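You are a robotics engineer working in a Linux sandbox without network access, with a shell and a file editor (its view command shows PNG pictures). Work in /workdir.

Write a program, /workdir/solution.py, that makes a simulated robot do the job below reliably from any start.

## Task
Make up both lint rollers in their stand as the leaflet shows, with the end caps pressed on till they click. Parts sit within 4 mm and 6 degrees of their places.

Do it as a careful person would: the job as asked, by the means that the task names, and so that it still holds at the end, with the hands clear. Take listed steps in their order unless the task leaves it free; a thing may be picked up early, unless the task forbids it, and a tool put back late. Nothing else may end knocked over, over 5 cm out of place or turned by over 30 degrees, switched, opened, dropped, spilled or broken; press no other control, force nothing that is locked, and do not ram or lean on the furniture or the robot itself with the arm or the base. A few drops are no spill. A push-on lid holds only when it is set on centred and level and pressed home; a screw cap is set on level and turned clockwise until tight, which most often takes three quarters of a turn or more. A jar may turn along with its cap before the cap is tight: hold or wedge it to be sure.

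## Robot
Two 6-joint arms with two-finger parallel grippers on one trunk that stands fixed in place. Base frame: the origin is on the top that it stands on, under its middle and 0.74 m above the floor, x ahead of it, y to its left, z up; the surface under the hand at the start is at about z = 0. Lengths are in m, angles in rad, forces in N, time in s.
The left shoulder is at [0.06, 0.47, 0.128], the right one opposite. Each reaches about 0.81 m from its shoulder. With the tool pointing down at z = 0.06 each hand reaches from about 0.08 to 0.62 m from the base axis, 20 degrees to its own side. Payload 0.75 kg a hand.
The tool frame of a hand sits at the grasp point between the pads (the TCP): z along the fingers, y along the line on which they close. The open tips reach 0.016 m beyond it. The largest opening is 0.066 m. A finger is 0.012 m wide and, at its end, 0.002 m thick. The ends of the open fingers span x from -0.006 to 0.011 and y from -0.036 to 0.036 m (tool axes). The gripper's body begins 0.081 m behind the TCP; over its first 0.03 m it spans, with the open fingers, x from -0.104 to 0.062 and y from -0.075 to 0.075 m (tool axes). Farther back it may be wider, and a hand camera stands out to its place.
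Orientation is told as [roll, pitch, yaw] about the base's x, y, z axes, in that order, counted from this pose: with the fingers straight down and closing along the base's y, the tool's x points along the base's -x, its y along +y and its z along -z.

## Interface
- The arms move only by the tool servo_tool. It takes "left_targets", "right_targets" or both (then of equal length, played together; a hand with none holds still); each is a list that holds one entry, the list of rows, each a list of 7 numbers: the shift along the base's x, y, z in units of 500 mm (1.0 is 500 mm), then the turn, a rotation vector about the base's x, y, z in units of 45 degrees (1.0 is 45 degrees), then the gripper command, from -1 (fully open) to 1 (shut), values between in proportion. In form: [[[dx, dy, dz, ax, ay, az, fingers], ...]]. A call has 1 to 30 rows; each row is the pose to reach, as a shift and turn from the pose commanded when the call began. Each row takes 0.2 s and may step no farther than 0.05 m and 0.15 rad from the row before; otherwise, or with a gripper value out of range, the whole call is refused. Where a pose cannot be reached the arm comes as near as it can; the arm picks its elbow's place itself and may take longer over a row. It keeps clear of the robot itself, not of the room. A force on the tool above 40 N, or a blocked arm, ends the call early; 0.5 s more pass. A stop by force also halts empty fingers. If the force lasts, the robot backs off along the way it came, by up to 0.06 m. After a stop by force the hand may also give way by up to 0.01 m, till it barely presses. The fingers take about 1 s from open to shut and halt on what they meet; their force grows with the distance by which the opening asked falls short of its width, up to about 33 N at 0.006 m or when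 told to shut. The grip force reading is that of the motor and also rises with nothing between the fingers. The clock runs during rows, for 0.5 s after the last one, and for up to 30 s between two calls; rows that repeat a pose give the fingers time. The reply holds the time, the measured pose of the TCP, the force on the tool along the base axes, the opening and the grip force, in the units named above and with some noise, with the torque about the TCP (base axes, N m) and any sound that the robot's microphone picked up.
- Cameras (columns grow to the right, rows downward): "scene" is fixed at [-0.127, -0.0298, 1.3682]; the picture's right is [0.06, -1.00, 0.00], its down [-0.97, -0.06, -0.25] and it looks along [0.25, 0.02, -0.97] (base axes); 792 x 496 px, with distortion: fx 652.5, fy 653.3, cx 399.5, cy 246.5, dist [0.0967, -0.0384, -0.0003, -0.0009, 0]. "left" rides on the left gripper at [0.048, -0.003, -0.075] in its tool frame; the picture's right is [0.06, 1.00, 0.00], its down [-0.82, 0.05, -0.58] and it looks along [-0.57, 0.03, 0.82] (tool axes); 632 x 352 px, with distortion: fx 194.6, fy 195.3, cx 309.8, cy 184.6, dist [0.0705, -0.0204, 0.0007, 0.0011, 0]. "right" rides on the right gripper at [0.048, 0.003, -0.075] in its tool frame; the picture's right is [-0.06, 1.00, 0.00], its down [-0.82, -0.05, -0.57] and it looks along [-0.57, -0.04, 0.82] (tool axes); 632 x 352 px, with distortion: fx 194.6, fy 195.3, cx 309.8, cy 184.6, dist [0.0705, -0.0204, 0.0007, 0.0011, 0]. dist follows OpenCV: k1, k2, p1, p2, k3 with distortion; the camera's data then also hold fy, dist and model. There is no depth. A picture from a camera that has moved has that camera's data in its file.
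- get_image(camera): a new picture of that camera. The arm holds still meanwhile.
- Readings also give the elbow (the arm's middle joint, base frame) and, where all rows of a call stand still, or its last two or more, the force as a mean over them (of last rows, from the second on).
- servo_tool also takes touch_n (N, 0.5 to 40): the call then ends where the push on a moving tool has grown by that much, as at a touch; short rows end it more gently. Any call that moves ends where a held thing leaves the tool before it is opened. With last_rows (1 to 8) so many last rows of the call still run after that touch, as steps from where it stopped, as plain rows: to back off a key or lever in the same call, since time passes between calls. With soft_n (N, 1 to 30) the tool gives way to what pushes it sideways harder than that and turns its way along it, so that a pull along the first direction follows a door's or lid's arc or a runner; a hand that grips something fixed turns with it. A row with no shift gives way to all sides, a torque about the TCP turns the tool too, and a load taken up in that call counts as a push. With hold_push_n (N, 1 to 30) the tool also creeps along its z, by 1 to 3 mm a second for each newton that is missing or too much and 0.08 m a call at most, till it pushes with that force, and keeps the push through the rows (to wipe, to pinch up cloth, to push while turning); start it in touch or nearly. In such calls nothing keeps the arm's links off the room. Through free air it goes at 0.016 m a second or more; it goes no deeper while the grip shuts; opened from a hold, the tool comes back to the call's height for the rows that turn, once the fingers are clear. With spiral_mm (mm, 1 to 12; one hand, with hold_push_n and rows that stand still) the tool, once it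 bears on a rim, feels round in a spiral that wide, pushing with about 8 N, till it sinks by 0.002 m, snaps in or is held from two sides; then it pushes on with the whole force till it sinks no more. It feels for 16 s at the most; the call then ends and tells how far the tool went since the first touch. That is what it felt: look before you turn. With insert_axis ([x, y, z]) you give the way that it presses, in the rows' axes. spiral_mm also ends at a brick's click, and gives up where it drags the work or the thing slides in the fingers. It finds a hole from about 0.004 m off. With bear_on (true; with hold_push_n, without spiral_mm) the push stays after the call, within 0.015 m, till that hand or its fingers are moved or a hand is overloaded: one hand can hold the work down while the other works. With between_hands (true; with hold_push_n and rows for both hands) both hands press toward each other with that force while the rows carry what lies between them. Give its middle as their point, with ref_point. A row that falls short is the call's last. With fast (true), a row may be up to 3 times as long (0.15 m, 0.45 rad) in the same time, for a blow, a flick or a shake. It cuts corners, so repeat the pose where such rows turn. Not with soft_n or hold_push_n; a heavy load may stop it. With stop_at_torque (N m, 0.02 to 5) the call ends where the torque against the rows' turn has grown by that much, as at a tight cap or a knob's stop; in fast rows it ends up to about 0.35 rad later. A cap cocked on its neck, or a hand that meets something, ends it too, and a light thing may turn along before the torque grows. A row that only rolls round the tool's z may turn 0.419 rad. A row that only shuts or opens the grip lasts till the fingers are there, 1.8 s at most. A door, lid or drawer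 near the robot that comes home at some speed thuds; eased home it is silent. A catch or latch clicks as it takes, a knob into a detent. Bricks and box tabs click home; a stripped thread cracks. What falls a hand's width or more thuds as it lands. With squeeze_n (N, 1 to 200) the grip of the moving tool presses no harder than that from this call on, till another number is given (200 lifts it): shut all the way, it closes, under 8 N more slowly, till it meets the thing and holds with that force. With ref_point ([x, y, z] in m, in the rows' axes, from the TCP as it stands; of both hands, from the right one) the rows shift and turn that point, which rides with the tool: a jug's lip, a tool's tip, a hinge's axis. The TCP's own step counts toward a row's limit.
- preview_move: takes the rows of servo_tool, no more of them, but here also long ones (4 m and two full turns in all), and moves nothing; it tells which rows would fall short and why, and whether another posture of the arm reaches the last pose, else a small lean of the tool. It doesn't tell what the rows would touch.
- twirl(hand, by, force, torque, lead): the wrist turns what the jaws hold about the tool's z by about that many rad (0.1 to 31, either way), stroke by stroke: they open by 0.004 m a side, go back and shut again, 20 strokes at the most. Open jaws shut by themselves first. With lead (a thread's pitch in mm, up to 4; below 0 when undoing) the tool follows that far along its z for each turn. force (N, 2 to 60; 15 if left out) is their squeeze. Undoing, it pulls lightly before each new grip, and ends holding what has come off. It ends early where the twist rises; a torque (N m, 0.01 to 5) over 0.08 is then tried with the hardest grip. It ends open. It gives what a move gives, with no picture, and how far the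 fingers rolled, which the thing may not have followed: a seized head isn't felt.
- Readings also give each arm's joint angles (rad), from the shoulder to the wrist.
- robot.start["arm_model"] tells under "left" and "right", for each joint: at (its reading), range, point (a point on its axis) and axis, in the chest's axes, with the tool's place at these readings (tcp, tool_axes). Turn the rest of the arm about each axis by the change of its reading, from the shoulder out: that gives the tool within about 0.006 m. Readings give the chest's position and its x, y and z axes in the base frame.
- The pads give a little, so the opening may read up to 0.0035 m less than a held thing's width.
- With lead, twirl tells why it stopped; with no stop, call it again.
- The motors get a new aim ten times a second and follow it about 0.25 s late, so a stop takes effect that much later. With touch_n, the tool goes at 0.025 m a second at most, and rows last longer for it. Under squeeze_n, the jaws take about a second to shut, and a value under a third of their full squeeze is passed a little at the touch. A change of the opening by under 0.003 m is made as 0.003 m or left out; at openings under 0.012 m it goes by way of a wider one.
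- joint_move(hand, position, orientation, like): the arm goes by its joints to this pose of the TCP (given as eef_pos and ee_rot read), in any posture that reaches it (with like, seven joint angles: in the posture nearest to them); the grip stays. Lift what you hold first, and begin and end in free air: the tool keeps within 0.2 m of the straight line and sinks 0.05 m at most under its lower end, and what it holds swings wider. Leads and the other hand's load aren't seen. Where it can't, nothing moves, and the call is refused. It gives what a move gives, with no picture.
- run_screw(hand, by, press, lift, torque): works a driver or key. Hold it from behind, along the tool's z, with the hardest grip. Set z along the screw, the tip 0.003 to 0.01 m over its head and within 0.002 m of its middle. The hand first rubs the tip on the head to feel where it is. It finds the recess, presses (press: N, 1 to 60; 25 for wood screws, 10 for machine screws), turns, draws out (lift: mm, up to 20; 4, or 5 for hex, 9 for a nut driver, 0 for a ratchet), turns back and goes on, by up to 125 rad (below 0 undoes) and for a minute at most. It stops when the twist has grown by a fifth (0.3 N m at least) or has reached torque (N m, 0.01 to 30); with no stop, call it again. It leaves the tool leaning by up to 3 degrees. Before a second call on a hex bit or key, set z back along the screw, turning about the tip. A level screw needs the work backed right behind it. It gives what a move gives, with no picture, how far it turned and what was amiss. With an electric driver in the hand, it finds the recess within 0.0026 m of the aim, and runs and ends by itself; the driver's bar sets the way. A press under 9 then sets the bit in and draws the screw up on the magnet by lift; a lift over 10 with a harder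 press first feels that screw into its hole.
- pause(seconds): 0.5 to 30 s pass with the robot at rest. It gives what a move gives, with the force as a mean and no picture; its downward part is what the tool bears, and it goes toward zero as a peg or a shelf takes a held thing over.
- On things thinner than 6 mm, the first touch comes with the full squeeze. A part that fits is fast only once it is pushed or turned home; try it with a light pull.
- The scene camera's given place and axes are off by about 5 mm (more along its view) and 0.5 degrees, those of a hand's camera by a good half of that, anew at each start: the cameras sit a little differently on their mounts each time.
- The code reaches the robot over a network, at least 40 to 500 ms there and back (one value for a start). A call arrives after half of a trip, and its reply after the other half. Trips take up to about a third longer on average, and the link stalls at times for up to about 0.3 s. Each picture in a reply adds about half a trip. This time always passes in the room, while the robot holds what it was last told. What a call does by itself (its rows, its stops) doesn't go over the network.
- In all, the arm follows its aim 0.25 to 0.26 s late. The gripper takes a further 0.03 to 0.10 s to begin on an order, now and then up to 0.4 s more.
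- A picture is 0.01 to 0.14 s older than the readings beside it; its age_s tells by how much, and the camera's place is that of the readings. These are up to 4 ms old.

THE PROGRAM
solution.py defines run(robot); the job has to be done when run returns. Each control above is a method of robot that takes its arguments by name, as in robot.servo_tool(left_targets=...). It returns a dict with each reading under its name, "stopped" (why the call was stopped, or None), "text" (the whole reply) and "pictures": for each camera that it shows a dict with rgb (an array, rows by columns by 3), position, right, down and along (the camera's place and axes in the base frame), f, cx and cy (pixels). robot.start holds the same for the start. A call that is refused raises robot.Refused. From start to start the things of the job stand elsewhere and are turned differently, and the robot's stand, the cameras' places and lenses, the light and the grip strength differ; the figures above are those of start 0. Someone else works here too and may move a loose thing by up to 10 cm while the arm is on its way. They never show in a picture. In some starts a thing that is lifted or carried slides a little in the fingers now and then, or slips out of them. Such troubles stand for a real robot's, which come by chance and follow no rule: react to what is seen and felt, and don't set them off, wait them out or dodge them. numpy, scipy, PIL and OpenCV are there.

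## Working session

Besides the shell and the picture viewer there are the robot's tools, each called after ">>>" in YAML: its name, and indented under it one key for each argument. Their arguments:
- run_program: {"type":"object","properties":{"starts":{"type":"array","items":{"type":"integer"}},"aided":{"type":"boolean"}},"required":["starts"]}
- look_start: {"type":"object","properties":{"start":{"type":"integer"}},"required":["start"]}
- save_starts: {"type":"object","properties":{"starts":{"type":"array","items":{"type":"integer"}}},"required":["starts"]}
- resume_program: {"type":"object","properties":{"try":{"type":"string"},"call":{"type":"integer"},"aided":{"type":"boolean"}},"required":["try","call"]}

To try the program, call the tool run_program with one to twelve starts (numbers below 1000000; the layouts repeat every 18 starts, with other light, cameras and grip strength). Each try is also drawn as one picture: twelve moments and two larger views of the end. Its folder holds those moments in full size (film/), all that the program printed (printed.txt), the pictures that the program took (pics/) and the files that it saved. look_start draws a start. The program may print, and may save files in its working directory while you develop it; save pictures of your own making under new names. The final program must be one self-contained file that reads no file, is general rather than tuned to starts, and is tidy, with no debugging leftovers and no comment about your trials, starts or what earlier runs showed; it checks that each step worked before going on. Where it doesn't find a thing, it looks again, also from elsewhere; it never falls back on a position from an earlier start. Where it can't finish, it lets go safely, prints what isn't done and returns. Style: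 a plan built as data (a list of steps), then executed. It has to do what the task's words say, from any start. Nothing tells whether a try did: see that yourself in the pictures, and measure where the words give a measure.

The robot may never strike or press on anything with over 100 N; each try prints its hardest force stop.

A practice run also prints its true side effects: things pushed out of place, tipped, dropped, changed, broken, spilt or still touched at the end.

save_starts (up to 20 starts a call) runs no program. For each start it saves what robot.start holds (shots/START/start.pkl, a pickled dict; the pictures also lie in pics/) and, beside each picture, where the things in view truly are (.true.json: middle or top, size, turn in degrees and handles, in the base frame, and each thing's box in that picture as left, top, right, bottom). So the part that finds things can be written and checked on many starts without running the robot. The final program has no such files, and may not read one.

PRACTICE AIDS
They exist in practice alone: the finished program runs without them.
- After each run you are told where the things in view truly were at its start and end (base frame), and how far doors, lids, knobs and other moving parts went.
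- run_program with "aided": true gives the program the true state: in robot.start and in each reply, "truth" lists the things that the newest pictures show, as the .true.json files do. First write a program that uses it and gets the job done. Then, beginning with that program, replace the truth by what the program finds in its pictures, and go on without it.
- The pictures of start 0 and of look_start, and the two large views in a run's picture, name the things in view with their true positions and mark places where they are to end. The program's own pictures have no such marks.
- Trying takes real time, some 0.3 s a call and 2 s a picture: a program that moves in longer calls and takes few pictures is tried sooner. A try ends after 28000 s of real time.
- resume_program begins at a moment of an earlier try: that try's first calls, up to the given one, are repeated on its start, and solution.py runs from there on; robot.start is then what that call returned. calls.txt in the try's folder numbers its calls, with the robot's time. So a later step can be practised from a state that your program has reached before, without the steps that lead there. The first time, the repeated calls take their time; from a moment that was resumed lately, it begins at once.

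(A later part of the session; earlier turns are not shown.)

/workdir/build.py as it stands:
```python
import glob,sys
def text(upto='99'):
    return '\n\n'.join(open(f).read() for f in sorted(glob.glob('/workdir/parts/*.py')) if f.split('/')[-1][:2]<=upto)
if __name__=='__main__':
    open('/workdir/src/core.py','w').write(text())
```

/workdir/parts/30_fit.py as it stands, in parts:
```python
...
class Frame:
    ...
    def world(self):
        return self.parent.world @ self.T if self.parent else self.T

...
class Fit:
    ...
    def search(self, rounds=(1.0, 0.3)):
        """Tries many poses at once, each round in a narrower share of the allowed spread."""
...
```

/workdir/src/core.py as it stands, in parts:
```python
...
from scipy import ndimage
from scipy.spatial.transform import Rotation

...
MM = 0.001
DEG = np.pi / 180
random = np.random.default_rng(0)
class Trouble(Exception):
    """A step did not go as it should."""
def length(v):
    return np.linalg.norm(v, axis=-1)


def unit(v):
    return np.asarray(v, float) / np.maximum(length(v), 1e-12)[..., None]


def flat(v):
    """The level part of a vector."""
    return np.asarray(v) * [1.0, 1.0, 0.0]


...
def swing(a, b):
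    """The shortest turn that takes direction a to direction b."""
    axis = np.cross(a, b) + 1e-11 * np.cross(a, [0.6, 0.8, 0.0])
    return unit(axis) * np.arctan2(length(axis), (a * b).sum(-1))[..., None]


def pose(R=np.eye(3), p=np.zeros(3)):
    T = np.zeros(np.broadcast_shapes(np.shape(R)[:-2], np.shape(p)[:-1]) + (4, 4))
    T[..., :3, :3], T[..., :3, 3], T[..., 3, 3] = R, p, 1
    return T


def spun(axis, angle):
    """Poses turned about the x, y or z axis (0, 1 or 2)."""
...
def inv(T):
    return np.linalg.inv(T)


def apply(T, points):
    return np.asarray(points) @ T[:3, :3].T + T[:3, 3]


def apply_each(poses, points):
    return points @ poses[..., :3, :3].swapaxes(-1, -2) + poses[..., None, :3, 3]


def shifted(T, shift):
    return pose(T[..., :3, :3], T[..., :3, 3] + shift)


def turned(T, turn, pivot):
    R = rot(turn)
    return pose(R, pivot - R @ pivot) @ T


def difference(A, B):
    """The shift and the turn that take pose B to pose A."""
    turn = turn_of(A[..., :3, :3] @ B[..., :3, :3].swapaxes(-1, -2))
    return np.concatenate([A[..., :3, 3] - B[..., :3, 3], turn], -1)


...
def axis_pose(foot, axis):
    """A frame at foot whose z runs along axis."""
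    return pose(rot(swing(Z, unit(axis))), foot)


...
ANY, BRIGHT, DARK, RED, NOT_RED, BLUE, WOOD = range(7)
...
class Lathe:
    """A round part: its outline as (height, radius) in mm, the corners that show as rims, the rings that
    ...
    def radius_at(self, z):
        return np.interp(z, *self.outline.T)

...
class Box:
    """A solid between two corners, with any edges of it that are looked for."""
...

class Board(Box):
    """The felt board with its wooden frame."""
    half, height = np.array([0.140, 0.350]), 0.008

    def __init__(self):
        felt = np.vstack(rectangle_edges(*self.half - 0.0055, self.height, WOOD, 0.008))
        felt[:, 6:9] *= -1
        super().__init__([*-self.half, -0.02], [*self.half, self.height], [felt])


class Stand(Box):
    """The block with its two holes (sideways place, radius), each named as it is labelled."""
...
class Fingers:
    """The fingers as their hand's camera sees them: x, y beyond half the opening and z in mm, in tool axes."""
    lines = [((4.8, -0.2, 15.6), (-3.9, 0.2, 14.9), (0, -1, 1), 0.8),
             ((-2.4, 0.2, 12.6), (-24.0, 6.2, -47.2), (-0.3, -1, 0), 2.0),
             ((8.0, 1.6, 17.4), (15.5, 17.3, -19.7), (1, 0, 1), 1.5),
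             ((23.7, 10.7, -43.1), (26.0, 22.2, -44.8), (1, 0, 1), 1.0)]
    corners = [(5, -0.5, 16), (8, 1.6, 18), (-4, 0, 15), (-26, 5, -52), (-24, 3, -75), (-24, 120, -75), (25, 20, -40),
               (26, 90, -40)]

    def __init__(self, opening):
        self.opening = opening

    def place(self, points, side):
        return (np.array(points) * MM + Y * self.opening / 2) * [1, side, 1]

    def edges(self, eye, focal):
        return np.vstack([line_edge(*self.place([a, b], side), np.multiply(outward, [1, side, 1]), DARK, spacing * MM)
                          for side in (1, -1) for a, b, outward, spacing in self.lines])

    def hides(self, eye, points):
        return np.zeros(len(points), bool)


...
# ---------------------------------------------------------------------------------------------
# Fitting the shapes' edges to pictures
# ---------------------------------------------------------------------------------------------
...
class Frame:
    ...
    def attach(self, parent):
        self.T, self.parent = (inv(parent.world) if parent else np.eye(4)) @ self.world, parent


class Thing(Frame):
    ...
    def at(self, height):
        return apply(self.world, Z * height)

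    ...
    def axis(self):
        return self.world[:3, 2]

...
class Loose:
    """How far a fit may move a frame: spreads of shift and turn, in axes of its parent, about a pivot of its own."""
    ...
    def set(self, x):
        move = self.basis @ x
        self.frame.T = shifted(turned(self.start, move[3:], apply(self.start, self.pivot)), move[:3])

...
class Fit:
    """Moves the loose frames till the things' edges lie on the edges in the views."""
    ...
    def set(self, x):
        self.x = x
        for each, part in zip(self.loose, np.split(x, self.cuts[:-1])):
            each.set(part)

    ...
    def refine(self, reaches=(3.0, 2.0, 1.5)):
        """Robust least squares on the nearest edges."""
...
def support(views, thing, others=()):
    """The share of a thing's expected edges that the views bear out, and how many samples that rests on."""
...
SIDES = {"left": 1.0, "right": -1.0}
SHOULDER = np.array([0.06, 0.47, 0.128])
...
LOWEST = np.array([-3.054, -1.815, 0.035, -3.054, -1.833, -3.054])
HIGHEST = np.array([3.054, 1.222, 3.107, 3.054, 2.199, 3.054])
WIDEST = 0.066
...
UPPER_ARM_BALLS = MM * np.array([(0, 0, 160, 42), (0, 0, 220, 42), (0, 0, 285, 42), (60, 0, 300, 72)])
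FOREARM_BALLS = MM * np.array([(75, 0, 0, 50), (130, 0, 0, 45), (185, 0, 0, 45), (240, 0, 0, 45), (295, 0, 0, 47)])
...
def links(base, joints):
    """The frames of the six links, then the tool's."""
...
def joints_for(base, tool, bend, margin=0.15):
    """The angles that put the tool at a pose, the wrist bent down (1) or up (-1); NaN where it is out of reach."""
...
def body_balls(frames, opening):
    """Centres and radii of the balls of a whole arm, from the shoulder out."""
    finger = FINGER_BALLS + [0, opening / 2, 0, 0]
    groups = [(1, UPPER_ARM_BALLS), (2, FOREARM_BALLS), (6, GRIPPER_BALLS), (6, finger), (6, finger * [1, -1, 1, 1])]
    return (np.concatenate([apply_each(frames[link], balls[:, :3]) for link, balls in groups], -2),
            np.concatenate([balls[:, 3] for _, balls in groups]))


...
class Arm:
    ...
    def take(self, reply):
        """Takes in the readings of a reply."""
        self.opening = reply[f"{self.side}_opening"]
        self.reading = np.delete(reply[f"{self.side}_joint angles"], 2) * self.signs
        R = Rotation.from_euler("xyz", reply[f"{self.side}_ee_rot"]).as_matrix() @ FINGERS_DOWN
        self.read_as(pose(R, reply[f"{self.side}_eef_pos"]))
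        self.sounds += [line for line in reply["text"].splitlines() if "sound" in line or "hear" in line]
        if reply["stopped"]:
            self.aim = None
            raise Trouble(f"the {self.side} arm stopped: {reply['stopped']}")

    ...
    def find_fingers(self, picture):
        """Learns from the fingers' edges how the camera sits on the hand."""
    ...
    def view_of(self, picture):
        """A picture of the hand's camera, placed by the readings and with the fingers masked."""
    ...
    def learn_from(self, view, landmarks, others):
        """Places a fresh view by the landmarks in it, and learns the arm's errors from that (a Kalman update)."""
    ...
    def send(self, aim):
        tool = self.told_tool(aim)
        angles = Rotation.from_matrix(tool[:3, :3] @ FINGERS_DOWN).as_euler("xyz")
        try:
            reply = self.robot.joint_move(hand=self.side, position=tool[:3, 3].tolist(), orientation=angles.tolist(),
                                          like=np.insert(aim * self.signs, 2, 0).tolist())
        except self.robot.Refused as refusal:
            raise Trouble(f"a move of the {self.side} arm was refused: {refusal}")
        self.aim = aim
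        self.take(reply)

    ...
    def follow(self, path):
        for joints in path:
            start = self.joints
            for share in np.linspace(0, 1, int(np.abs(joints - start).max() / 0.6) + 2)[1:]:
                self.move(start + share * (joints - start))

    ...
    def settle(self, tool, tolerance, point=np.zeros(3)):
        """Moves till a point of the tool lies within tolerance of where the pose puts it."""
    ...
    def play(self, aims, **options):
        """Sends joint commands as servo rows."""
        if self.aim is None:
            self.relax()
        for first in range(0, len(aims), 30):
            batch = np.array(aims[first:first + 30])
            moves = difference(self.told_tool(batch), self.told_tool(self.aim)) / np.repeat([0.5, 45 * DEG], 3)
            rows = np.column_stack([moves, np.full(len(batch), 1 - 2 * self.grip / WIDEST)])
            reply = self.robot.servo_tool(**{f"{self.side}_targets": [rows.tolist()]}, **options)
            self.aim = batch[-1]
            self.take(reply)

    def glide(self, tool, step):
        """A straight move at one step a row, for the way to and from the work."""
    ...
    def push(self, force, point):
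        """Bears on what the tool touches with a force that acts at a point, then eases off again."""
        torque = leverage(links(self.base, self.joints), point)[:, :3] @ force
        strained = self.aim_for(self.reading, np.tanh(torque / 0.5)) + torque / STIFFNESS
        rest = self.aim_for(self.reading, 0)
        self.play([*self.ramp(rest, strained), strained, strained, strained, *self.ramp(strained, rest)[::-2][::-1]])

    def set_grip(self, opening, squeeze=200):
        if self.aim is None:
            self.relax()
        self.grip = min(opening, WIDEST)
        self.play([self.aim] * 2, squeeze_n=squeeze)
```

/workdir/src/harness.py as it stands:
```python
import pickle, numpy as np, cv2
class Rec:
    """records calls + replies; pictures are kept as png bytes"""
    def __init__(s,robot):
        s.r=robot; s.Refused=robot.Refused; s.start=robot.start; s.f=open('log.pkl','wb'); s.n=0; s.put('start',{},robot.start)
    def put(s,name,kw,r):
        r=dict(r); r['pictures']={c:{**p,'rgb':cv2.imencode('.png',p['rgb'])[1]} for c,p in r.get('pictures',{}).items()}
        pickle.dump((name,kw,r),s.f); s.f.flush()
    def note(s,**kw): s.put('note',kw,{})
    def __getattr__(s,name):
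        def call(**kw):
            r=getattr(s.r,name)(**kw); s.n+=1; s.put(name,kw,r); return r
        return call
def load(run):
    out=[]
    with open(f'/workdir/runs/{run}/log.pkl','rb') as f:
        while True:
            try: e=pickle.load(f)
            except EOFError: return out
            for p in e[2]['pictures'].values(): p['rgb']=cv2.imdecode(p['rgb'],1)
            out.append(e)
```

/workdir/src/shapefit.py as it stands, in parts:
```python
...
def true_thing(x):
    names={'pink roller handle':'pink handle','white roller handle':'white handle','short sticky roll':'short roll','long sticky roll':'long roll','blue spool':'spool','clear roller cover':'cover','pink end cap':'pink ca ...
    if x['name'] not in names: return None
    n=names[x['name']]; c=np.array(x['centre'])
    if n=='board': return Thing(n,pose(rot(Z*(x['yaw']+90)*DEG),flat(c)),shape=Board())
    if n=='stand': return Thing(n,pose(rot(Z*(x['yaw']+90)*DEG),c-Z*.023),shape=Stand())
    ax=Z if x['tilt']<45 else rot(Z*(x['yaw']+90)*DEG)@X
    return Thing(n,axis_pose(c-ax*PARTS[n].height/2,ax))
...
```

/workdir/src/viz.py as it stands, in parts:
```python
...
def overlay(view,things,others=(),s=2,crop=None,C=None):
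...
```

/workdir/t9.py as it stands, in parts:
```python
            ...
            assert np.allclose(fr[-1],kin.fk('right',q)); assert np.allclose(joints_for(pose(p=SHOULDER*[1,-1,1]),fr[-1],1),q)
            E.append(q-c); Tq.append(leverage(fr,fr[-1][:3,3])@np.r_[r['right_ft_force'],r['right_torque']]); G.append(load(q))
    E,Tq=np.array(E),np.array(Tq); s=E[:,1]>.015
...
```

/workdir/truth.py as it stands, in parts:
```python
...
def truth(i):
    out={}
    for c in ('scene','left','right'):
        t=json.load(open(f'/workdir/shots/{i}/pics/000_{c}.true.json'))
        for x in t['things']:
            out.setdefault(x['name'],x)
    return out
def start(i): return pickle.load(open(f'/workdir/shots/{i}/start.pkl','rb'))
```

View /workdir/pics/a.png

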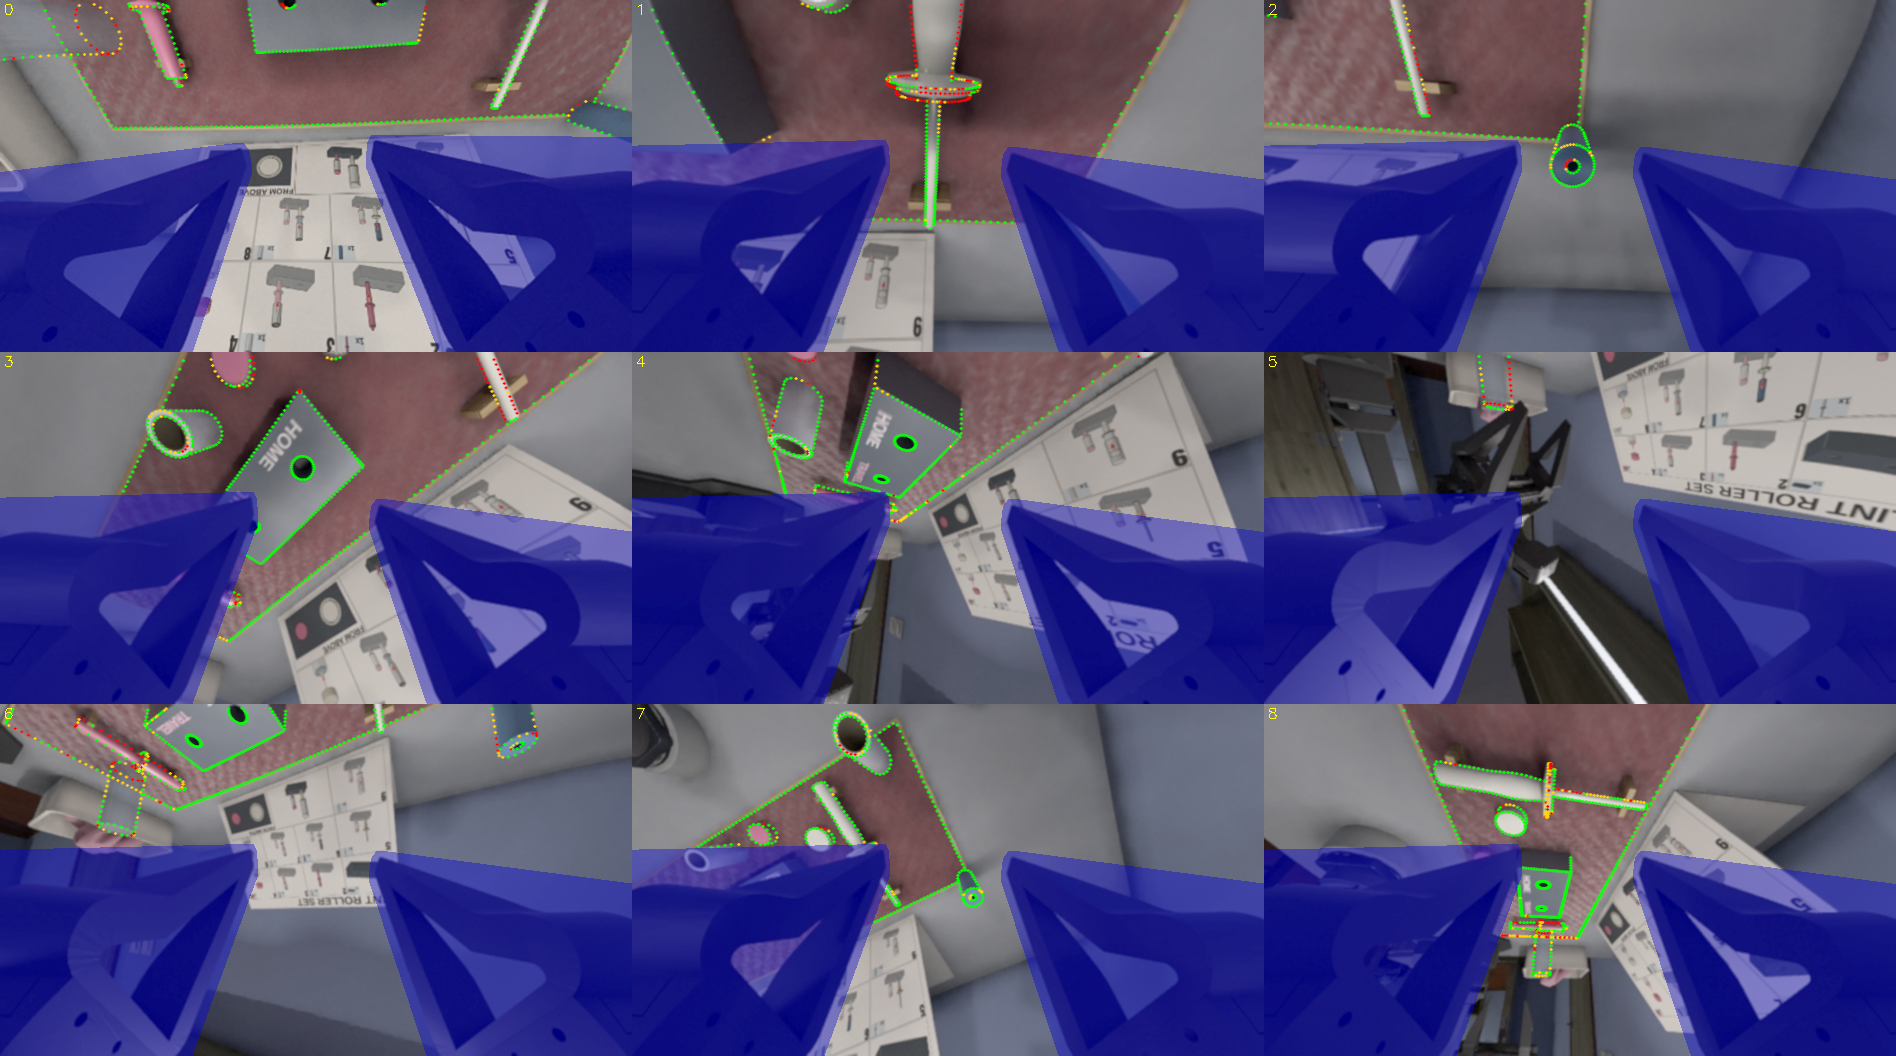

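```bash
cd /workdir && python3 - <<'EOF'
p='/workdir/parts/20_shapes.py'; s=open(p).read()
a=s.index("    corners = [(5, -0.5"); b=s.index("    def __init__(self, opening)")
s=s[:a]+"    corners = [(5, 0, 16), (8, 1.6, 18), (-4, 0, 15), (-24, 6, -47), (-24, 9, -75), (-24, 120, -75), (15, 90, -40)]\n\n"+s[b:]
s=s.replace('''class Board(Box):''','''class Balls:
    def __init__(self, centres, radii):
        self.centres, self.radii = centres.reshape(-1, 3), np.resize(radii, centres.size // 3)

    def distance(self, points):
        return (cdist(points.reshape(-1, 3), self.centres) - self.radii).min(1).reshape(points.shape[:-1])


class Board(Box):''')
open(p,'w').write(s)
p='/workdir/parts/10_geometry.py'; s=open(p).read()
s=s.replace("from scipy.spatial.transform","from scipy.sparse.csgraph import dijkstra\nfrom scipy.spatial.distance import cdist\nfrom scipy.spatial.transform")
open(p,'w').write(s)
EOF
cat > parts/60_planning.py <<'EOF'
# ---------------------------------------------------------------------------------------------
# Planning: where to grip, where to watch from, and how to get there
# ---------------------------------------------------------------------------------------------

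STANDOFF = 0.055    # how far back along the fingers a grip is approached from, and left
LIFT = 0.045
HOVER = 0.020
SWEEP = np.array([0.5, 0.5, 0.45, 0.2, 0.25, 0.13])     # about how far the hand sweeps for a radian of each joint
SPINS = spun(2, np.arange(0, 360, 15) * DEG)

OWN_BODY = [Thing("mast", axis_pose([0, 0, 0.03], [-0.167, 0, 0.544]), shape=Lathe([(0, 35), (570, 35)], (), ANY)),
            Thing("mast foot", pose(), shape=Lathe([(0, 58), (100, 58)], (), ANY)),
            *(Thing("turret", pose(p=flat(SHOULDER) * [1, side, 1]),
                    shape=Lathe([(0, 112), (160, 112)], (), ANY, hull=[(0, 22, 112), (22, 160, 75)]))
              for side in SIDES.values())]


def parked(arm):
    return np.array([-0.3 * SIDES[arm.side], -0.3, 1.8, 0.0, 1.2, 0.0])


def as_obstacle(arm, joints):
    return Thing("arm", pose(), shape=Balls(*body_balls(links(arm.base, joints), arm.opening)))


def gap(balls, things):
    """How near each set of balls comes to any of the things."""
    centres, radii = balls
    return np.concatenate([np.minimum.reduce([(thing.distance(batch) - radii).min(-1) for thing in things])
                           for batch in np.array_split(centres, centres.size // 60000 + 1)])


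def backed(tools, by):
    return tools @ pose(p=-Z * by)


def route(arm, goal, obstacles, margin=0.025):
    """Joint angles to pass through, so that the arm and what it holds keep clear of the obstacles."""
    def clearance(joints):
        frames = links(arm.base, joints)
        centres, radii = body_balls(frames, arm.opening)
        if arm.held:
            carried = arm.held.shape.balls()
            centres = np.hstack([centres, apply_each(frames[-1] @ arm.held.T, carried[:, :3])])
            radii = np.append(radii, carried[:, 3])
        upper, hand = len(UPPER_ARM_BALLS), len(UPPER_ARM_BALLS) + len(FOREARM_BALLS)
        own = length(centres[:, :upper, None] - centres[:, None, hand:]) - radii[:upper, None] - radii[hand:]
        return np.minimum(gap((centres, radii), obstacles), own.min((1, 2)))

    def roomy(joints):
        from_ends = cdist(joints * SWEEP, ends * SWEEP)
        return clearance(joints) >= np.minimum((at_ends - 2 * MM + 0.08 * from_ends).min(1), margin)

    def passable(a, b):
        return roomy(np.linspace(a, b, int(length((b - a) * SWEEP) / 0.008) + 2)).all()

    ends = np.array([arm.joints, goal])
    at_ends = np.minimum(clearance(ends), 0.6 * margin)
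    if passable(*ends):
        return [goal]
    share = np.clip(random.uniform(-0.4, 1.4, (500, 1)), 0, 1)
    vias = ends[0] + share * (goal - ends[0]) + random.normal(size=(500, 6)) * random.uniform(0.05, 0.6, (500, 1))
    vias = np.clip(vias, LOWEST + 0.15, HIGHEST - 0.15)
    vias = vias[(np.abs(vias[:, 4]) > 0.15) & (vias[:, 2] > 0.5)]
    nodes = np.vstack([ends, vias[roomy(vias)][:150]])
    costs, tried = cdist(nodes * SWEEP, nodes * SWEEP) ** 1.2 + 0.04, set()
    for _ in range(600):
        totals, towards = dijkstra(costs, indices=1, return_predecessors=True)
        if np.isinf(totals[0]):
            break
        path = [0]
        while path[-1] != 1:
            a, b = path[-1], towards[path[-1]]
            if (a, b) not in tried and not passable(nodes[a], nodes[b]):
                costs[a, b] = costs[b, a] = 0
                break
            tried.add((a, b))
            path.append(b)
        else:
            return nodes[path[1:]]
    if margin > 0.015:
        return route(arm, goal, obstacles, margin / 2)
    raise Trouble(f"no clear way for the {arm.side} arm")


def rate(arm, ways, opening, obstacles, close_by=()):
    """Joint angles and costs for candidate ways of the tool (..., poses along the way, 4, 4), with either bend of
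    the wrist as a new first axis. Obstacles are given room where there is any; things close by are just not touched."""
    joints = np.stack([joints_for(arm.base, ways, bend) for bend in (1, -1)])
    costs = np.full(joints.shape[:-2], np.inf)
    usable = np.ptp(joints, axis=-2).max(-1) < 1.1
    if usable.any():
        balls = body_balls(links(arm.base, joints[usable]), opening)
        room = gap(balls, obstacles).min(-1)
        fits = (room > 3 * MM) & (gap(balls, close_by).min(-1) > 1 * MM if close_by else True)
        wrist = np.abs(joints[usable][..., 3:])
        cost = (8 * np.maximum(1 - room / 0.02, 0) ** 2 + 6 * np.maximum(1 - wrist[..., 1].min(-1) / 0.4, 0) ** 2
                + 0.25 * (wrist[..., 0] + wrist[..., 2]).mean(-1) + np.maximum(1.2 - joints[usable][..., 2].min(-1), 0))
        costs[usable] = np.where(fits, cost, np.inf)
    return joints, costs


# Where a part may be gripped, best first: height on it and depth beyond the TCP (mm); the best slope of the fingers.
Grips = namedtuple("Grips", "places slope squeeze")
GRIPS = {
    "pink handle": Grips([(59, 7), (108, 3), (130, 3)], 25, 30),
    "white handle": Grips([(76, 3)], 25, 30),
    "short roll": Grips([(36, 3), (52, 3)], 40, 12),
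    "long roll": Grips([(52, 3), (70, 3), (88, 3)], 40, 12),
    "spool": Grips([(52, 3), (70, 3), (90, 3)], 40, 25),
    "pink cap": Grips([(10, 11), (12, 10), (13, 8)], 55, 30),
    "white cap": Grips([(10, 11), (12, 10), (13, 8)], 55, 30),
    "cover": Grips([(60, 3), (85, 3), (115, 3)], 35, 10),
}
SLOPES = (5, 15, 25, 35, 45, 55, 70, 88)
REVERSIBLE = ("short roll", "long roll", "spool")

Transfer = namedtuple("Transfer", "cost arm reverse take take_joints give give_joints")


def grip_poses(name):
    """Tool poses in the part's frame, with the hand's camera toward the part's foot, and their costs."""
    grips, poses, costs = GRIPS[name], [], []
    for (rank, (height, depth)), slope in product(enumerate(grips.places), SLOPES):
        poses.append(backed(shifted(spun(1, (90 + slope) * DEG), Z * height * MM), depth * MM))
        costs.append(0.6 * rank + ((slope - grips.slope) / 20) ** 2)
    return np.array(poses), np.array(costs)


def opening_for(part):
    return min(2 * part.shape.radius_at(GRIPS[part.name].places[0][0] * MM) + 0.022, WIDEST)


def reversal(part):
    return shifted(spun(0, np.pi), Z * part.shape.height)


def plan_transfer(arm, part, seat, travel, obstacles, ground, beneath):
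    """The best way for an arm to take a part and bring it down by travel into the pose seat."""
    grips, grip_costs = grip_poses(part.name)
    grips, opening = SPINS @ grips[:, None], opening_for(part)
    seated = Thing(part.name, seat)
    tools = seat @ grips
    ways = [*(shifted(tools, Z * rise) for rise in np.linspace(travel + HOVER, 0, 4)), backed(tools, STANDOFF)]
    give_joints, give_costs = rate(arm, np.stack(ways, -3), opening, obstacles, [*ground, *beneath, seated])
    best = Transfer(np.inf, *[None] * 6)
    for reverse in (False, True) if part.name in REVERSIBLE and part.axis[2] < 0.7 else (False,):
        tools = (part.world @ reversal(part) if reverse else part.world) @ grips
        ways = [*(backed(tools, by) for by in np.linspace(STANDOFF, 0, 4)), shifted(tools, Z * LIFT)]
        take_joints, take_costs = rate(arm, np.stack(ways, -3), opening, [*obstacles, *beneath], [*ground, part])
        change = take_joints[:, None, :, :, None, -1] - give_joints[None, :, :, None, :, 0]
        costs = (take_costs[:, None, :, :, None] + give_costs[None, :, :, None, :] + grip_costs[:, None, None]
                 + np.nan_to_num(length(change * SWEEP)))
        a, b, k, i, j = np.unravel_index(costs.argmin(), costs.shape)
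        if costs.min() < best.cost:
            best = Transfer(costs.min(), arm, reverse, grips[k, i], take_joints[a, k, i], grips[k, j],
                            give_joints[b, k, j])
    return best


def plan_viewpoint(arm, point, distance, slope, obstacles, across=None):
    """Joint angles from which the hand's camera sees a point between the open fingers: from about the distance and
    the slope (degrees) given, and as nearly square to the direction across as can be."""
    distances, slopes, headings = np.array(list(product(
        distance * np.array([0.85, 1, 1.2, 1.5, 2]), slope + np.array([-15, 0, 15, 30]), range(0, 360, 15)))).T
    turns = spun(2, headings * DEG) @ spun(1, (125 + slopes) * DEG)
    cameras = turns @ arm.mount
    eyes = point - cameras[:, :3, 2] * distances[:, None]
    joints, costs = rate(arm, shifted(turns, eyes - cameras[:, :3, 3])[:, None], WIDEST, obstacles)
    sight = point + unit(eyes - point)[:, None] * np.linspace(0.05, distances, 12).T[:, :, None]
    costs += 4 * np.abs(np.log(distances / distance)) + ((slopes - slope) / 20) ** 2
    costs += 6 * np.clip(1 - gap((sight, 0.0), obstacles) / 0.015, 0, 1)
    if across is not None:
        costs += 4 * (unit(flat(eyes - point)) @ unit(flat(across))) ** 2
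    if np.isinf(costs.min()):
        raise Trouble(f"the {arm.side} hand has nowhere to look from")
    return joints[np.unravel_index(costs.argmin(), costs.shape)][0]
EOF
cat > src/dev.py <<'EOF'
"""dev only: room from the truth"""
import core
from shapefit import *
def true_room(entries):
    th={t.name:t for t in map(true_thing,[e for e in entries if 'size' in e]) if t}
    c=flat(th['board'].T[:3,3]); fx=[]
    lf=[e for e in entries if 'leaflet' in e['name']]
    lf=flat(lf[0]['centre']) if lf else c+[.26,0,0]
    fx.append(Thing('leaflet',shifted(spun(1,29.3*DEG),lf-X*.095),shape=Box([0,-.215,0],[.1,.215,.308])))
    fx.append(Thing('tub',pose(p=c+[.075,-.52,0]),shape=Box([-.12,-.09,0],[.12,.09,.135])))
    fx.append(Thing('wall',pose(p=c),shape=Box([-2,.625,-1],[2,2,2]))); fx.append(Thing('wall',pose(p=c),shape=Box([.39,-2,-1],[2,2,2])))
    fx.append(Thing('ceiling',pose(p=c),shape=Box([.05,-2,.62],[2,2,2])))
    ground=[Thing('table',pose(),shape=Box([-2,-2,-1],[2,2,0])),th['board']]
    for n in ('pink handle','white handle'):
        for z in (.016,th[n].shape.height-.022): fx.append(Thing('rest',pose(p=flat(th[n].at(z))),shape=Box([-.007,-.022,0],[.007,.022,.037])))
    return th,fx,ground
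EOF
python3 build.py
cat > t11.py <<'EOF'
import sys,time; sys.path.insert(0,'src')
from dev import *; from truth import *
np.set_printoptions(precision=2,suppress=True,linewidth=190)
S=[('pink handle','TRAVEL',0,40),('short roll','TRAVEL',82,73),('pink cap','TRAVEL',147,8),('white handle','HOME',0,40),('spool','HOME',113.5,110),('long roll','HOME',113.5,110),('white cap','HOME',216,8),('cover','HOME',109,123)]
for i in map(int,sys.argv[1:]):
    class R: start=start(i)
    arms={s:Arm(R,s) for s in SIDES}; th,fx,ground=true_room(list(truth(i).values())); done={'HOME':[],'TRAVEL':[]}
    for n,h,z,tr in S:
        t0=time.time(); p=th[n]; seat=shifted(th['stand'].T,[0,Stand.holes[h][0],.006+z*MM]); ben=[th['stand'],*done[h]]
        obs=[t for t in th.values() if t not in (p,th['board'],*ben)]+fx+OWN_BODY
        T=[plan_transfer(a,p,seat,tr*MM,obs+[as_obstacle(o,parked(o))],ground,ben) for a,o in zip(arms.values(),list(arms.values())[::-1])]
        b=min(T,key=lambda t:t.cost); t1=time.time()
        if b.arm is None: print(i,n,'NONE'); p.T=seat; done[h].append(p); continue
        a=b.arm; a.reading=parked(a); r1=route(a,b.take_joints[0],obs+ground+ben+[p]); a.reading=b.take_joints[-1]; a.held=Thing(n,inv(b.take)); a.opening=2*p.shape.radius
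        r2=route(a,b.give_joints[0],obs+ground+ben); a.held=None; a.opening=.066
        print(i,n.ljust(12),a.side[0],np.array([t.cost for t in T]),'R'*b.reverse,'slope %.0f h %.0f'%(np.arcsin(-b.take[2,2])/DEG,b.take[2,3]*1e3),b.take_joints[3],b.give_joints[0],len(r1),len(r2),'%.1f %.1f'%(t1-t0,time.time()-t1))
        p.T=seat; done[h].append(p)
EOF
python3 t11.py 0 8 9 | cut -c1-200
```

```text
0 pink handle  r [inf 2.6]  slope 25 h 62 [0.82 0.34 1.88 0.15 1.41 0.81] [ 1.12 -0.06  2.41  0.2  -0.35 -0.16] 2 2 0.6 0.1
0 short roll   r [1.6  1.43]  slope 55 h 38 [ 1.49  0.22  2.07 -0.85  0.52  1.39] [ 1.11 -0.1   1.81 -0.05  0.82  0.08] 3 2 0.5 0.3
0 pink cap     r [1.35 1.14]  slope 70 h 20 [ 1.45  0.48  1.62 -0.3   0.79  0.85] [ 1.1   0.04  1.62 -0.02  1.13  0.06] 3 2 0.8 0.2
0 white handle NONE
0 spool        l [1.33  inf]  slope 45 h 54 [-0.83  0.34  1.9   0.78  1.29 -2.25] [-1.19  0.01  1.48  0.13  0.88 -0.19] 2 2 0.5 0.2
0 long roll    l [1.43 2.08]  slope 45 h 54 [-1.4   0.24  2.07  0.3   1.57 -2.82] [-1.19  0.01  1.48  0.13  0.88 -0.19] 3 3 0.5 0.4
0 white cap    l [1.3  6.93]  slope 55 h 19 [-1.41  0.16  2.25  1.02  0.55 -1.73] [-1.18  0.08  1.43  0.09  1.03 -0.16] 1 3 0.7 0.3
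0 cover        r [ inf 1.62]  slope 45 h 62 [ 1.01  0.2   2.1  -0.55  1.46  2.56] [ 1.21  0.08  1.33 -0.14  0.96  0.2 ] 2 2 0.5 0.6
8 pink handle  r [ inf 1.62]  slope 35 h 63 [0.68 0.52 1.63 0.19 1.62 0.7 ] [ 0.63  0.47  1.51  0.95  1.46 -1.99] 1 2 0.5 0.1
8 short roll   l [1.46 1.51]  slope 45 h 38 [-1.53  0.83  1.07  0.85  1.12 -1.61] [-1.16  0.36  1.28  0.12  0.73 -0.17] 4 2 0.5 0.4
8 pink cap     r [ inf 1.03]  slope 70 h 20 [ 0.37  0.24  2.02 -0.07  0.53  0.16] [ 0.99  0.13  1.51  0.02  1.15 -0.07] 1 2 0.6 0.1
8 white handle NONE
8 spool        r [1.54 1.26]  slope 45 h 54 [ 1.46  0.32  1.95 -1.12  0.68  1.77] [ 1.1   0.15  1.3  -0.04  0.91  0.06] 4 2 0.7 0.4
8 long roll    r [1.25 1.07]  slope 55 h 54 [ 1.3   0.42  1.68  0.02  0.43 -0.03] [ 1.09  0.27  1.05 -0.03  1.21  0.05] 3 3 0.7 0.5
8 white cap    l [0.76 1.05]  slope 55 h 19 [-1.29  0.41  1.84 -0.5   0.33  0.71] [-1.07  0.16  1.33  0.01  1.05 -0.02] 2 2 0.7 0.3
8 cover        r [ inf 1.54]  slope 45 h 62 [ 0.93  0.29  1.95 -0.44  1.58  2.66] [ 1.1   0.16  1.23 -0.04  0.97  0.06] 2 3 0.4 0.3
9 pink handle  r [ inf 1.29]  slope 25 h 62 [0.66 0.53 1.52 0.26 1.45 0.58] [ 1.06  0.21  2.04  0.85 -0.34 -0.7 ] 2 3 0.4 0.1
9 short roll   l [0.76 1.49]  slope 45 h 38 [-1.28  0.67  1.42 -0.62  0.35  0.79] [-1.01  0.28  1.39 -0.04  0.68  0.06] 3 2 0.4 0.2
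9 pink cap     l [1.13 1.29]  slope 55 h 19 [-1.5   0.48  1.75  0.8   0.86 -1.76] [-1.01  0.37  1.26 -0.02  0.91  0.04] 4 2 0.7 0.4
9 white handle NONE
9 spool        r [1.31 1.22]  slope 45 h 54 [ 1.33  0.56  1.53 -0.61  0.35  0.78] [ 1.05  0.43  0.88 -0.    1.04  0.  ] 3 2 0.5 0.2
9 long roll    l [1.2 inf]  slope 45 h 54 [-1.79  0.2   2.34  0.9   1.06  0.7 ] [-0.99  0.04  1.44  0.18  0.89 -0.26] 1 3 0.6 0.3
9 white cap    l [1.39  inf]  slope 55 h 19 [-1.29  0.08  2.39  0.6   1.09 -2.48] [-0.97  0.11  1.39  0.13  1.04 -0.22] 1 2 0.4 0.2
9 cover        r [ inf 1.89]  slope 45 h 62 [ 0.69  0.57  1.47 -0.58  1.65  2.38] [ 1.05  0.46  0.78 -0.    1.12  0.  ] 3 2 0.4 0.4
```

```bash
cd /workdir && cat > t12.py <<'EOF'
import sys,time; sys.path.insert(0,'src')
from dev import *; from truth import *
np.set_printoptions(precision=2,suppress=True,linewidth=190)
for i in (0,9,14):
    class R: start=start(i)
    a=Arm(R,'left'); th,fx,ground=true_room(list(truth(i).values())); p=th['white handle']
    g,_=grip_poses(p.name)
    for k in range(5):
        tools=p.world@SPINS@g[k]; j=tools[:,2,2].argmin(); q=joints_for(a.base,tools[j][None],1)
        b=body_balls(links(a.base,q),opening_for(p))
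        print(i,SLOPES[k],q,[(t.name,round(gap(b,[t])[0]*1e3,1),int((t.distance(b[0])-b[1]).argmin())) for t in [*th.values(),*fx,*OWN_BODY] if gap(b,[t])[0]<.015])
EOF
python3 t12.py
```

```text
0 5 [[-1.01  0.18  2.01 -0.09  1.   -0.96]] [('white handle', np.float64(11.0), 37)]
0 15 [[-0.93  0.24  1.94 -0.23  1.13 -0.81]] [('white handle', np.float64(11.0), 55)]
0 25 [[-0.86  0.32  1.87 -0.34  1.27 -0.71]] [('white handle', np.float64(10.2), 49)]
0 35 [[-0.81  0.41  1.79 -0.43  1.41 -0.63]] [('white handle', np.float64(7.0), 11), ('rest', np.float64(11.0), 11)]
0 45 [[-0.76  0.5   1.72 -0.51  1.55 -0.58]] [('white handle', np.float64(-17.0), 11), ('rest', np.float64(-12.0), 11)]
9 5 [[-0.72  0.25  1.9  -0.07  1.06 -0.68]] [('white handle', np.float64(11.0), 55)]
9 15 [[-0.66  0.34  1.79 -0.17  1.23 -0.59]] [('white handle', np.float64(11.0), 55)]
9 25 [[-0.61  0.43  1.68 -0.25  1.4  -0.52]] [('white handle', np.float64(10.2), 49)]
9 35 [[-0.58  0.53  1.57 -0.32  1.57 -0.49]] [('white handle', np.float64(7.0), 11), ('rest', np.float64(11.0), 11)]
9 45 [[-0.54  0.64  1.47 -0.38  1.73 -0.47]] [('white handle', np.float64(-17.0), 11), ('rest', np.float64(-12.0), 11)]
14 5 [[-1.07 -0.02  2.27 -0.1   0.93 -1.01]] [('white handle', np.float64(11.0), 37)]
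14 15 [[-0.97  0.05  2.21 -0.25  1.04 -0.82]] [('white handle', np.float64(11.0), 55)]
14 25 [[-0.88  0.13  2.15 -0.36  1.17 -0.69]] [('white handle', np.float64(10.2), 31)]
14 35 [[-0.81  0.23  2.09 -0.45  1.3  -0.59]] [('white handle', np.float64(7.0), 11), ('rest', np.float64(11.0), 11)]
14 45 [[-0.76  0.33  2.03 -0.51  1.43 -0.51]] [('white handle', np.float64(-17.0), 11), ('spool', np.float64(12.7), 20), ('rest', np.float64(-12.0), 11)]
```

```bash
cd /workdir && python3 - <<'EOF'
p='/workdir/parts/60_planning.py'; s=open(p).read()
s=s.replace("    seated = Thing(part.name, seat)\n","").replace("[*ground, *beneath, seated]","[*ground, *beneath]")
s=s.replace("+ 0.25 * (wrist[..., 0] + wrist[..., 2]).mean(-1)","+ 0.15 * (wrist[..., ::2] ** 2).sum(-1).max(-1)")
open(p,'w').write(s)
EOF
python3 build.py; python3 t11.py 0 1 2 3 4 5 6 7 8 > /tmp/a.txt 2>&1 & cd /workdir; python3 t11.py 9 10 11 12 13 14 15 16 17 > /tmp/b.txt 2>&1; wait; cat /tmp/a.txt /tmp/b.txt | python3 -c "
import sys,re
for l in sys.stdin:
    m=re.search(r'\[([^\]]*)\]',l)
    try: c=min(map(float,m.group(1).split()))
    except Exception: c=99
    if c>2.6: print(l.rstrip()[:190])
"
```

```text
3 pink cap     r [inf 3.5]  slope 70 h 20 [ 0.35  0.41  1.77 -0.2   0.64  0.5 ] [ 0.96  0.38  1.15  0.03  1.26 -0.1 ] 1 3 0.5 0.1
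6 long roll    l [2.95  inf]  slope 35 h 72 [-0.32  0.42  1.84  0.62  0.36  2.29] [-0.65 -0.1   1.63 -0.7   0.9   0.9 ] 1 3 0.4 0.2
7 short roll   r [ inf 2.99]  slope 35 h 38 [ 0.48  0.49  1.74 -0.63  0.42 -2.16] [ 0.9   0.24  1.54  0.68  0.54 -0.85] 2 2 0.3 0.2
16 long roll    l [3.09 3.45]  slope 15 h 53 [-1.25  0.45  1.68 -0.33  1.   -1.16] [-1.32  0.41  1.22  1.31  1.57 -1.63] 2 2 0.6 0.6
```

```bash
cd /workdir && cat > parts/80_work.py <<'EOF'
# ---------------------------------------------------------------------------------------------
# The work
# ---------------------------------------------------------------------------------------------

# Heights count up from the bottom of the hole: where the part's foot meets what it goes onto, and where it ends.
Step = namedtuple("Step", "part hole onto mouth seat clicks")
PLAN = [
    Step("pink handle", "TRAVEL", None, Stand.depth, 0.0, False),
    Step("short roll", "TRAVEL", "pink handle", 0.147, 0.082, False),
    Step("pink cap", "TRAVEL", "pink handle", 0.155, 0.147, True),
    Step("white handle", "HOME", None, Stand.depth, 0.0, False),
    Step("spool", "HOME", "white handle", 0.224, 0.1135, False),
    Step("long roll", "HOME", "spool", 0.2155, 0.1135, False),
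    Step("white cap", "HOME", "white handle", 0.224, 0.216, True),
    Step("cover", "HOME", "white cap", 0.232, 0.109, False),
]
HANDLES = {step.hole: step.part for step in PLAN if step.onto is None}


class Worker:
    def __init__(self, robot):
        self.robot = robot
        self.arms = [Arm(robot, side) for side in SIDES]
        for arm in self.arms:
            arm.find_fingers(robot.start["pictures"][arm.side])
        self.parts, self.fixtures, self.ground, self.board, self.stand = {}, [], [], None, None

    def other(self, arm):
        return self.arms[arm is self.arms[0]]

    @property
    def things(self):
        return [self.board, self.stand, *self.parts.values()]

    def obstacles(self, *but):
        return [thing for thing in (*OWN_BODY, *self.fixtures, self.stand, *self.parts.values()) if thing not in but]

    def go(self, arm, joints):
        other = self.other(arm)
        if np.abs(joints - arm.joints).max() > 0.03:
            arm.follow(route(arm, joints, [*self.obstacles(arm.held), *self.ground, as_obstacle(other, other.joints)]))

    def look(self, arm):
        view = arm.view_of(self.robot.get_image(camera=arm.side)["pictures"][arm.side])
        view.robot_balls = self.other(arm).balls()
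        was = view.T  # dev
        arm.learn_from(view, [self.board, self.stand], self.things)
        note("look", arm.side, difference(view.T, was) * 1e3)  # dev
        return view

    def hole(self, step):
        return self.stand.world @ pose(p=[0, Stand.holes[step.hole][0], Stand.height - Stand.depth])

    def roller(self, step):
        """The parts that are in place under a step's part, the handle first."""
        return [self.parts[done.part] for done in PLAN[:PLAN.index(step)] if done.hole == step.hole]

    def guide(self, step):
        """The frame along whose z a step's part has to slide on."""
        if step.onto is None:
            return self.hole(step)
        handle, onto = self.parts[HANDLES[step.hole]].world, self.parts[step.onto]
        return handle @ pose(p=flat(apply(inv(handle), onto.at(onto.shape.height))))

    def plan(self, step):
        part, beneath = self.parts[step.part], [self.stand, *self.roller(step)]
        seat = self.hole(step) @ pose(p=Z * step.seat)
        best = min((plan_transfer(arm, part, seat, step.mouth - step.seat,
                                  [*self.obstacles(part, *beneath), as_obstacle(other, parked(other))], self.ground, beneath)
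                    for arm, other in (self.arms, self.arms[::-1])), key=lambda transfer: transfer.cost)
        if best.arm is None:
            raise Trouble(f"no hand can get at the {part.name}")
        if best.reverse:
            part.T = part.T @ reversal(part)
        note("plan", part.name, best.arm.side, best.cost, "slope", np.arcsin(-best.take[2, 2]) / DEG, "h", best.take[2, 3] * 1e3, best.take_joints[3], best.give_joints[0])  # dev
        return best

    def sight(self, part, arm, spread):
        """Looks where a resting part is now."""
        view = self.look(arm)
        was = part.middle  # dev
        lean = length(flat(part.axis))
        loose = Loose(part, [spread, spread, 0.5 * MM], np.array([0.7, 0.7, 4 * lean]) * DEG, Z * part.shape.height / 2)
        Fit([view], [part], [loose], self.things).search().refine()
        share, count = support([view], part, self.things)
        note("sight", part.name, (part.middle - was) * 1e3, part.axis, share, count)  # dev
        snap("sight " + part.name, [view], [part], self.things)  # dev

    def take(self, part, transfer):
        arm = transfer.arm
        self.go(self.other(arm), parked(self.other(arm)))
        arm.set_grip(opening_for(part))
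        self.go(arm, transfer.take_joints[0])
        self.sight(part, arm, 4 * MM)
        arm.glide(backed(part.world @ transfer.take, 8 * MM), 6 * MM)
        self.sight(part, arm, 2 * MM)
        arm.settle(part.world @ transfer.take, 1 * MM)
        note("at grip", difference(arm.hand.T, part.world @ transfer.take) * 1e3)  # dev
        arm.set_grip(0, GRIPS[part.name].squeeze)
        part.attach(arm.hand)
        arm.held = part
        arm.glide(shifted(arm.hand.T, Z * LIFT), 6 * MM)

    def measure(self, step, arm):
        """Sees with both hands' cameras how the part and the roller under it stand."""
        part, roller = self.parts[step.part], self.roller(step)
        views = [self.look(arm), self.look(self.other(arm))]
        loose = [Loose(view, 0.4 * MM, 0.08 * DEG) for view in views]
        loose += [Loose(handle, [0.7 * MM, 0.7 * MM, 0.5 * MM], [1.5 * DEG, 1.5 * DEG, 0], Z * 0.02) for handle in roller[:1]]
        loose += [Loose(each, 0.5 * MM, [0.4 * DEG, 0.4 * DEG, 0], Z * each.shape.height / 2) for each in roller[1:]]
        pivot = Z * apply(inv(part.world), arm.hand.T[:3, 3])[2]
        if arm.held:
            loose.append(Loose(part, [2 * MM, 1 * MM, 2 * MM], [1.5 * DEG, 4 * DEG, 1.5 * DEG], pivot))
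        else:
            loose.append(Loose(part, 2 * MM, 2 * DEG, pivot))
        was = part.T  # dev
        Fit(views, [part, *roller, self.stand], loose, self.things).search().refine()
        note("measure", part.name, "foot", apply(inv(self.guide(step)), part.at(0)) * 1e3, "tilt", swing(self.guide(step)[:3, 2], part.axis) / DEG, "change", difference(part.T, was) * 1e3, [np.round(support([v], t, self.things), 2).tolist() for t in (part, *roller[:1]) for v in views], "handle", [(apply(inv(self.hole(step)), t.at(0)) * 1e3, t.axis[:2] / DEG) for t in roller[:1]])  # dev
        snap("measure " + part.name, views, [part, *roller, self.stand], self.things)  # dev
        return apply(inv(self.guide(step)), part.at(0))

    @staticmethod
    def tool_for(arm, guide, height):
        """The pose of the tool that has its part on the z axis of guide, with its foot at a height."""
        foot = arm.held.at(0)
        return shifted(turned(arm.hand.T, swing(arm.held.axis, guide[:3, 2]), foot), apply(guide, Z * height) - foot)

    def line_up(self, step, arm):
        self.measure(step, arm)
        for above in (6, 3, 3, 3):
            arm.settle(self.tool_for(arm, self.guide(step), step.mouth + above * MM), 0.6 * MM, arm.held.T[:3, 3])
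            if length(flat(self.measure(step, arm))) < 0.8 * MM and above < 6:
                break

    def give(self, step, transfer):
        arm, watcher, part = transfer.arm, self.other(transfer.arm), self.parts[step.part]
        self.go(arm, transfer.give_joints[0])
        mouth = apply(self.guide(step), Z * (step.mouth + 0.005))
        obstacles = [*self.obstacles(), *self.ground, as_obstacle(arm, transfer.give_joints)]
        watcher.set_grip(WIDEST)
        self.go(watcher, plan_viewpoint(watcher, mouth, 0.17, 15 if step.onto else 40, obstacles, arm.hand.T[:3, 2]))
        self.line_up(step, arm)
        arm.glide(self.tool_for(arm, self.guide(step), step.mouth - 9 * MM), 1.5 * MM)
        self.measure(step, arm)
        if step.clicks:
            for force in (8, 16, 24, 30):
                arm.push(-Z * force, part.middle)
                self.measure(step, arm)
                if arm.sounds:
                    break
        else:
            arm.glide(self.tool_for(arm, self.hole(step), step.seat - 3 * MM), 4 * MM)
            self.measure(step, arm)
        arm.sounds.clear()
        arm.set_grip(opening_for(part))
        arm.held = None
        part.attach(self.parts[HANDLES[step.hole]] if step.onto else None)
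        arm.glide(backed(arm.hand.T, STANDOFF), 8 * MM)
        self.measure(step, arm)

    def do(self, step):
        transfer = self.plan(step)
        self.take(self.parts[step.part], transfer)
        self.give(step, transfer)


def run(robot):
    worker = Worker(robot)
    worker.survey()
    for step in PLAN:
        worker.do(step)
    for arm in worker.arms:
        worker.go(arm, parked(arm))
EOF
cat > build.py <<'EOF'
import glob,sys
def text(dev=True):
    t='\n\n'.join(open(f).read() for f in sorted(glob.glob('/workdir/parts/*.py')))
    return t+'\n\ndef note(*a): pass\ndef snap(*a,**k): pass\n' if dev else ''.join(l for l in t.splitlines(True) if not l.rstrip().endswith('# dev'))
if __name__=='__main__':
    open('/workdir/src/core.py','w').write(text())
    if 'final' in sys.argv: open('/workdir/solution.py','w').write(text(False))
EOF
cat >> src/dev.py <<'EOF'
import os, traceback, time, viz
from harness import Rec
np.set_printoptions(precision=1,suppress=True,linewidth=250,sign=' ',legacy='1.25')
class Log(Rec):
    truth={}
    def put(s,name,kw,r):
        Rec.put(s,name,kw,r)
        for e in r.get('truth') or []: s.truth[e['name']]=e
        if name in('servo_tool','joint_move'):
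            h=kw.get('hand') or ('left' if 'left_targets' in kw else 'right')
            extra=[l for l in r['text'].splitlines() if not l.startswith(('left','right','chest','clock'))]
            if name=='servo_tool' or extra or r['stopped']: core.note('   ',name[:5],h,r['clock'],'F',r[h+'_ft_force'],'open',r[h+'_opening'],r[h+'_finger_force'],r['stopped'] or '',extra or '')
def instrument(robot):
    robot=Log(robot); out=open('out.txt','w'); os.makedirs('snaps',exist_ok=True)
    def note(*a): print(robot.n,*[round(float(x),4 if abs(x)<.1 else 2) if isinstance(x,(float,np.floating)) else x for x in a],file=out,flush=True)
    def snap(tag,views,things,others):
        ims=[viz.overlay(v,things,others,s=2,C=core) for v in views]
        im=np.hstack([i[::-1,::-1][:704,330:934] for i in ims if i.shape[0]==704] or ims[:1]).copy()
        cv2.putText(im,f'{robot.n} {tag}',(4,20),0,.7,(255,255,0),2); cv2.imwrite(f'snaps/{robot.n:03d}_{tag.replace(" ","_")}.jpg',im[...,::-1])
        for t in things:
            for e in robot.truth.values():
                k=true_thing(e) if 'size' in e else None
                if k and k.name==t.name and t.name!='stand': note('      vs truth',t.name,(t.middle-e['centre'])*1e3,'true tilt',e['tilt'],e['foot_top_z'])
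    core.note,core.snap=note,snap
    return robot
def true_survey(w):
    th,w.fixtures,w.ground=true_room(list(w.robot.truth.values())); w.board=th.pop('board'); w.stand=th.pop('stand'); w.parts=th
    for a in w.arms: w.look(a)
    for a in w.arms: w.go(a,parked(a)); w.look(a)
def main(robot,aided=False):
    robot=instrument(robot); t=time.process_time()
    if aided: core.Worker.survey=true_survey
    try: core.run(robot)
    except Exception: print(traceback.format_exc()[-700:])
    core.note('cpu',time.process_time()-t)
EOF
cat > solution.py <<'EOF'
import sys; sys.path.insert(0,'/workdir/src')
import dev
def run(robot): dev.main(robot,True)
EOF
python3 build.py
```

```text
(no output)
```

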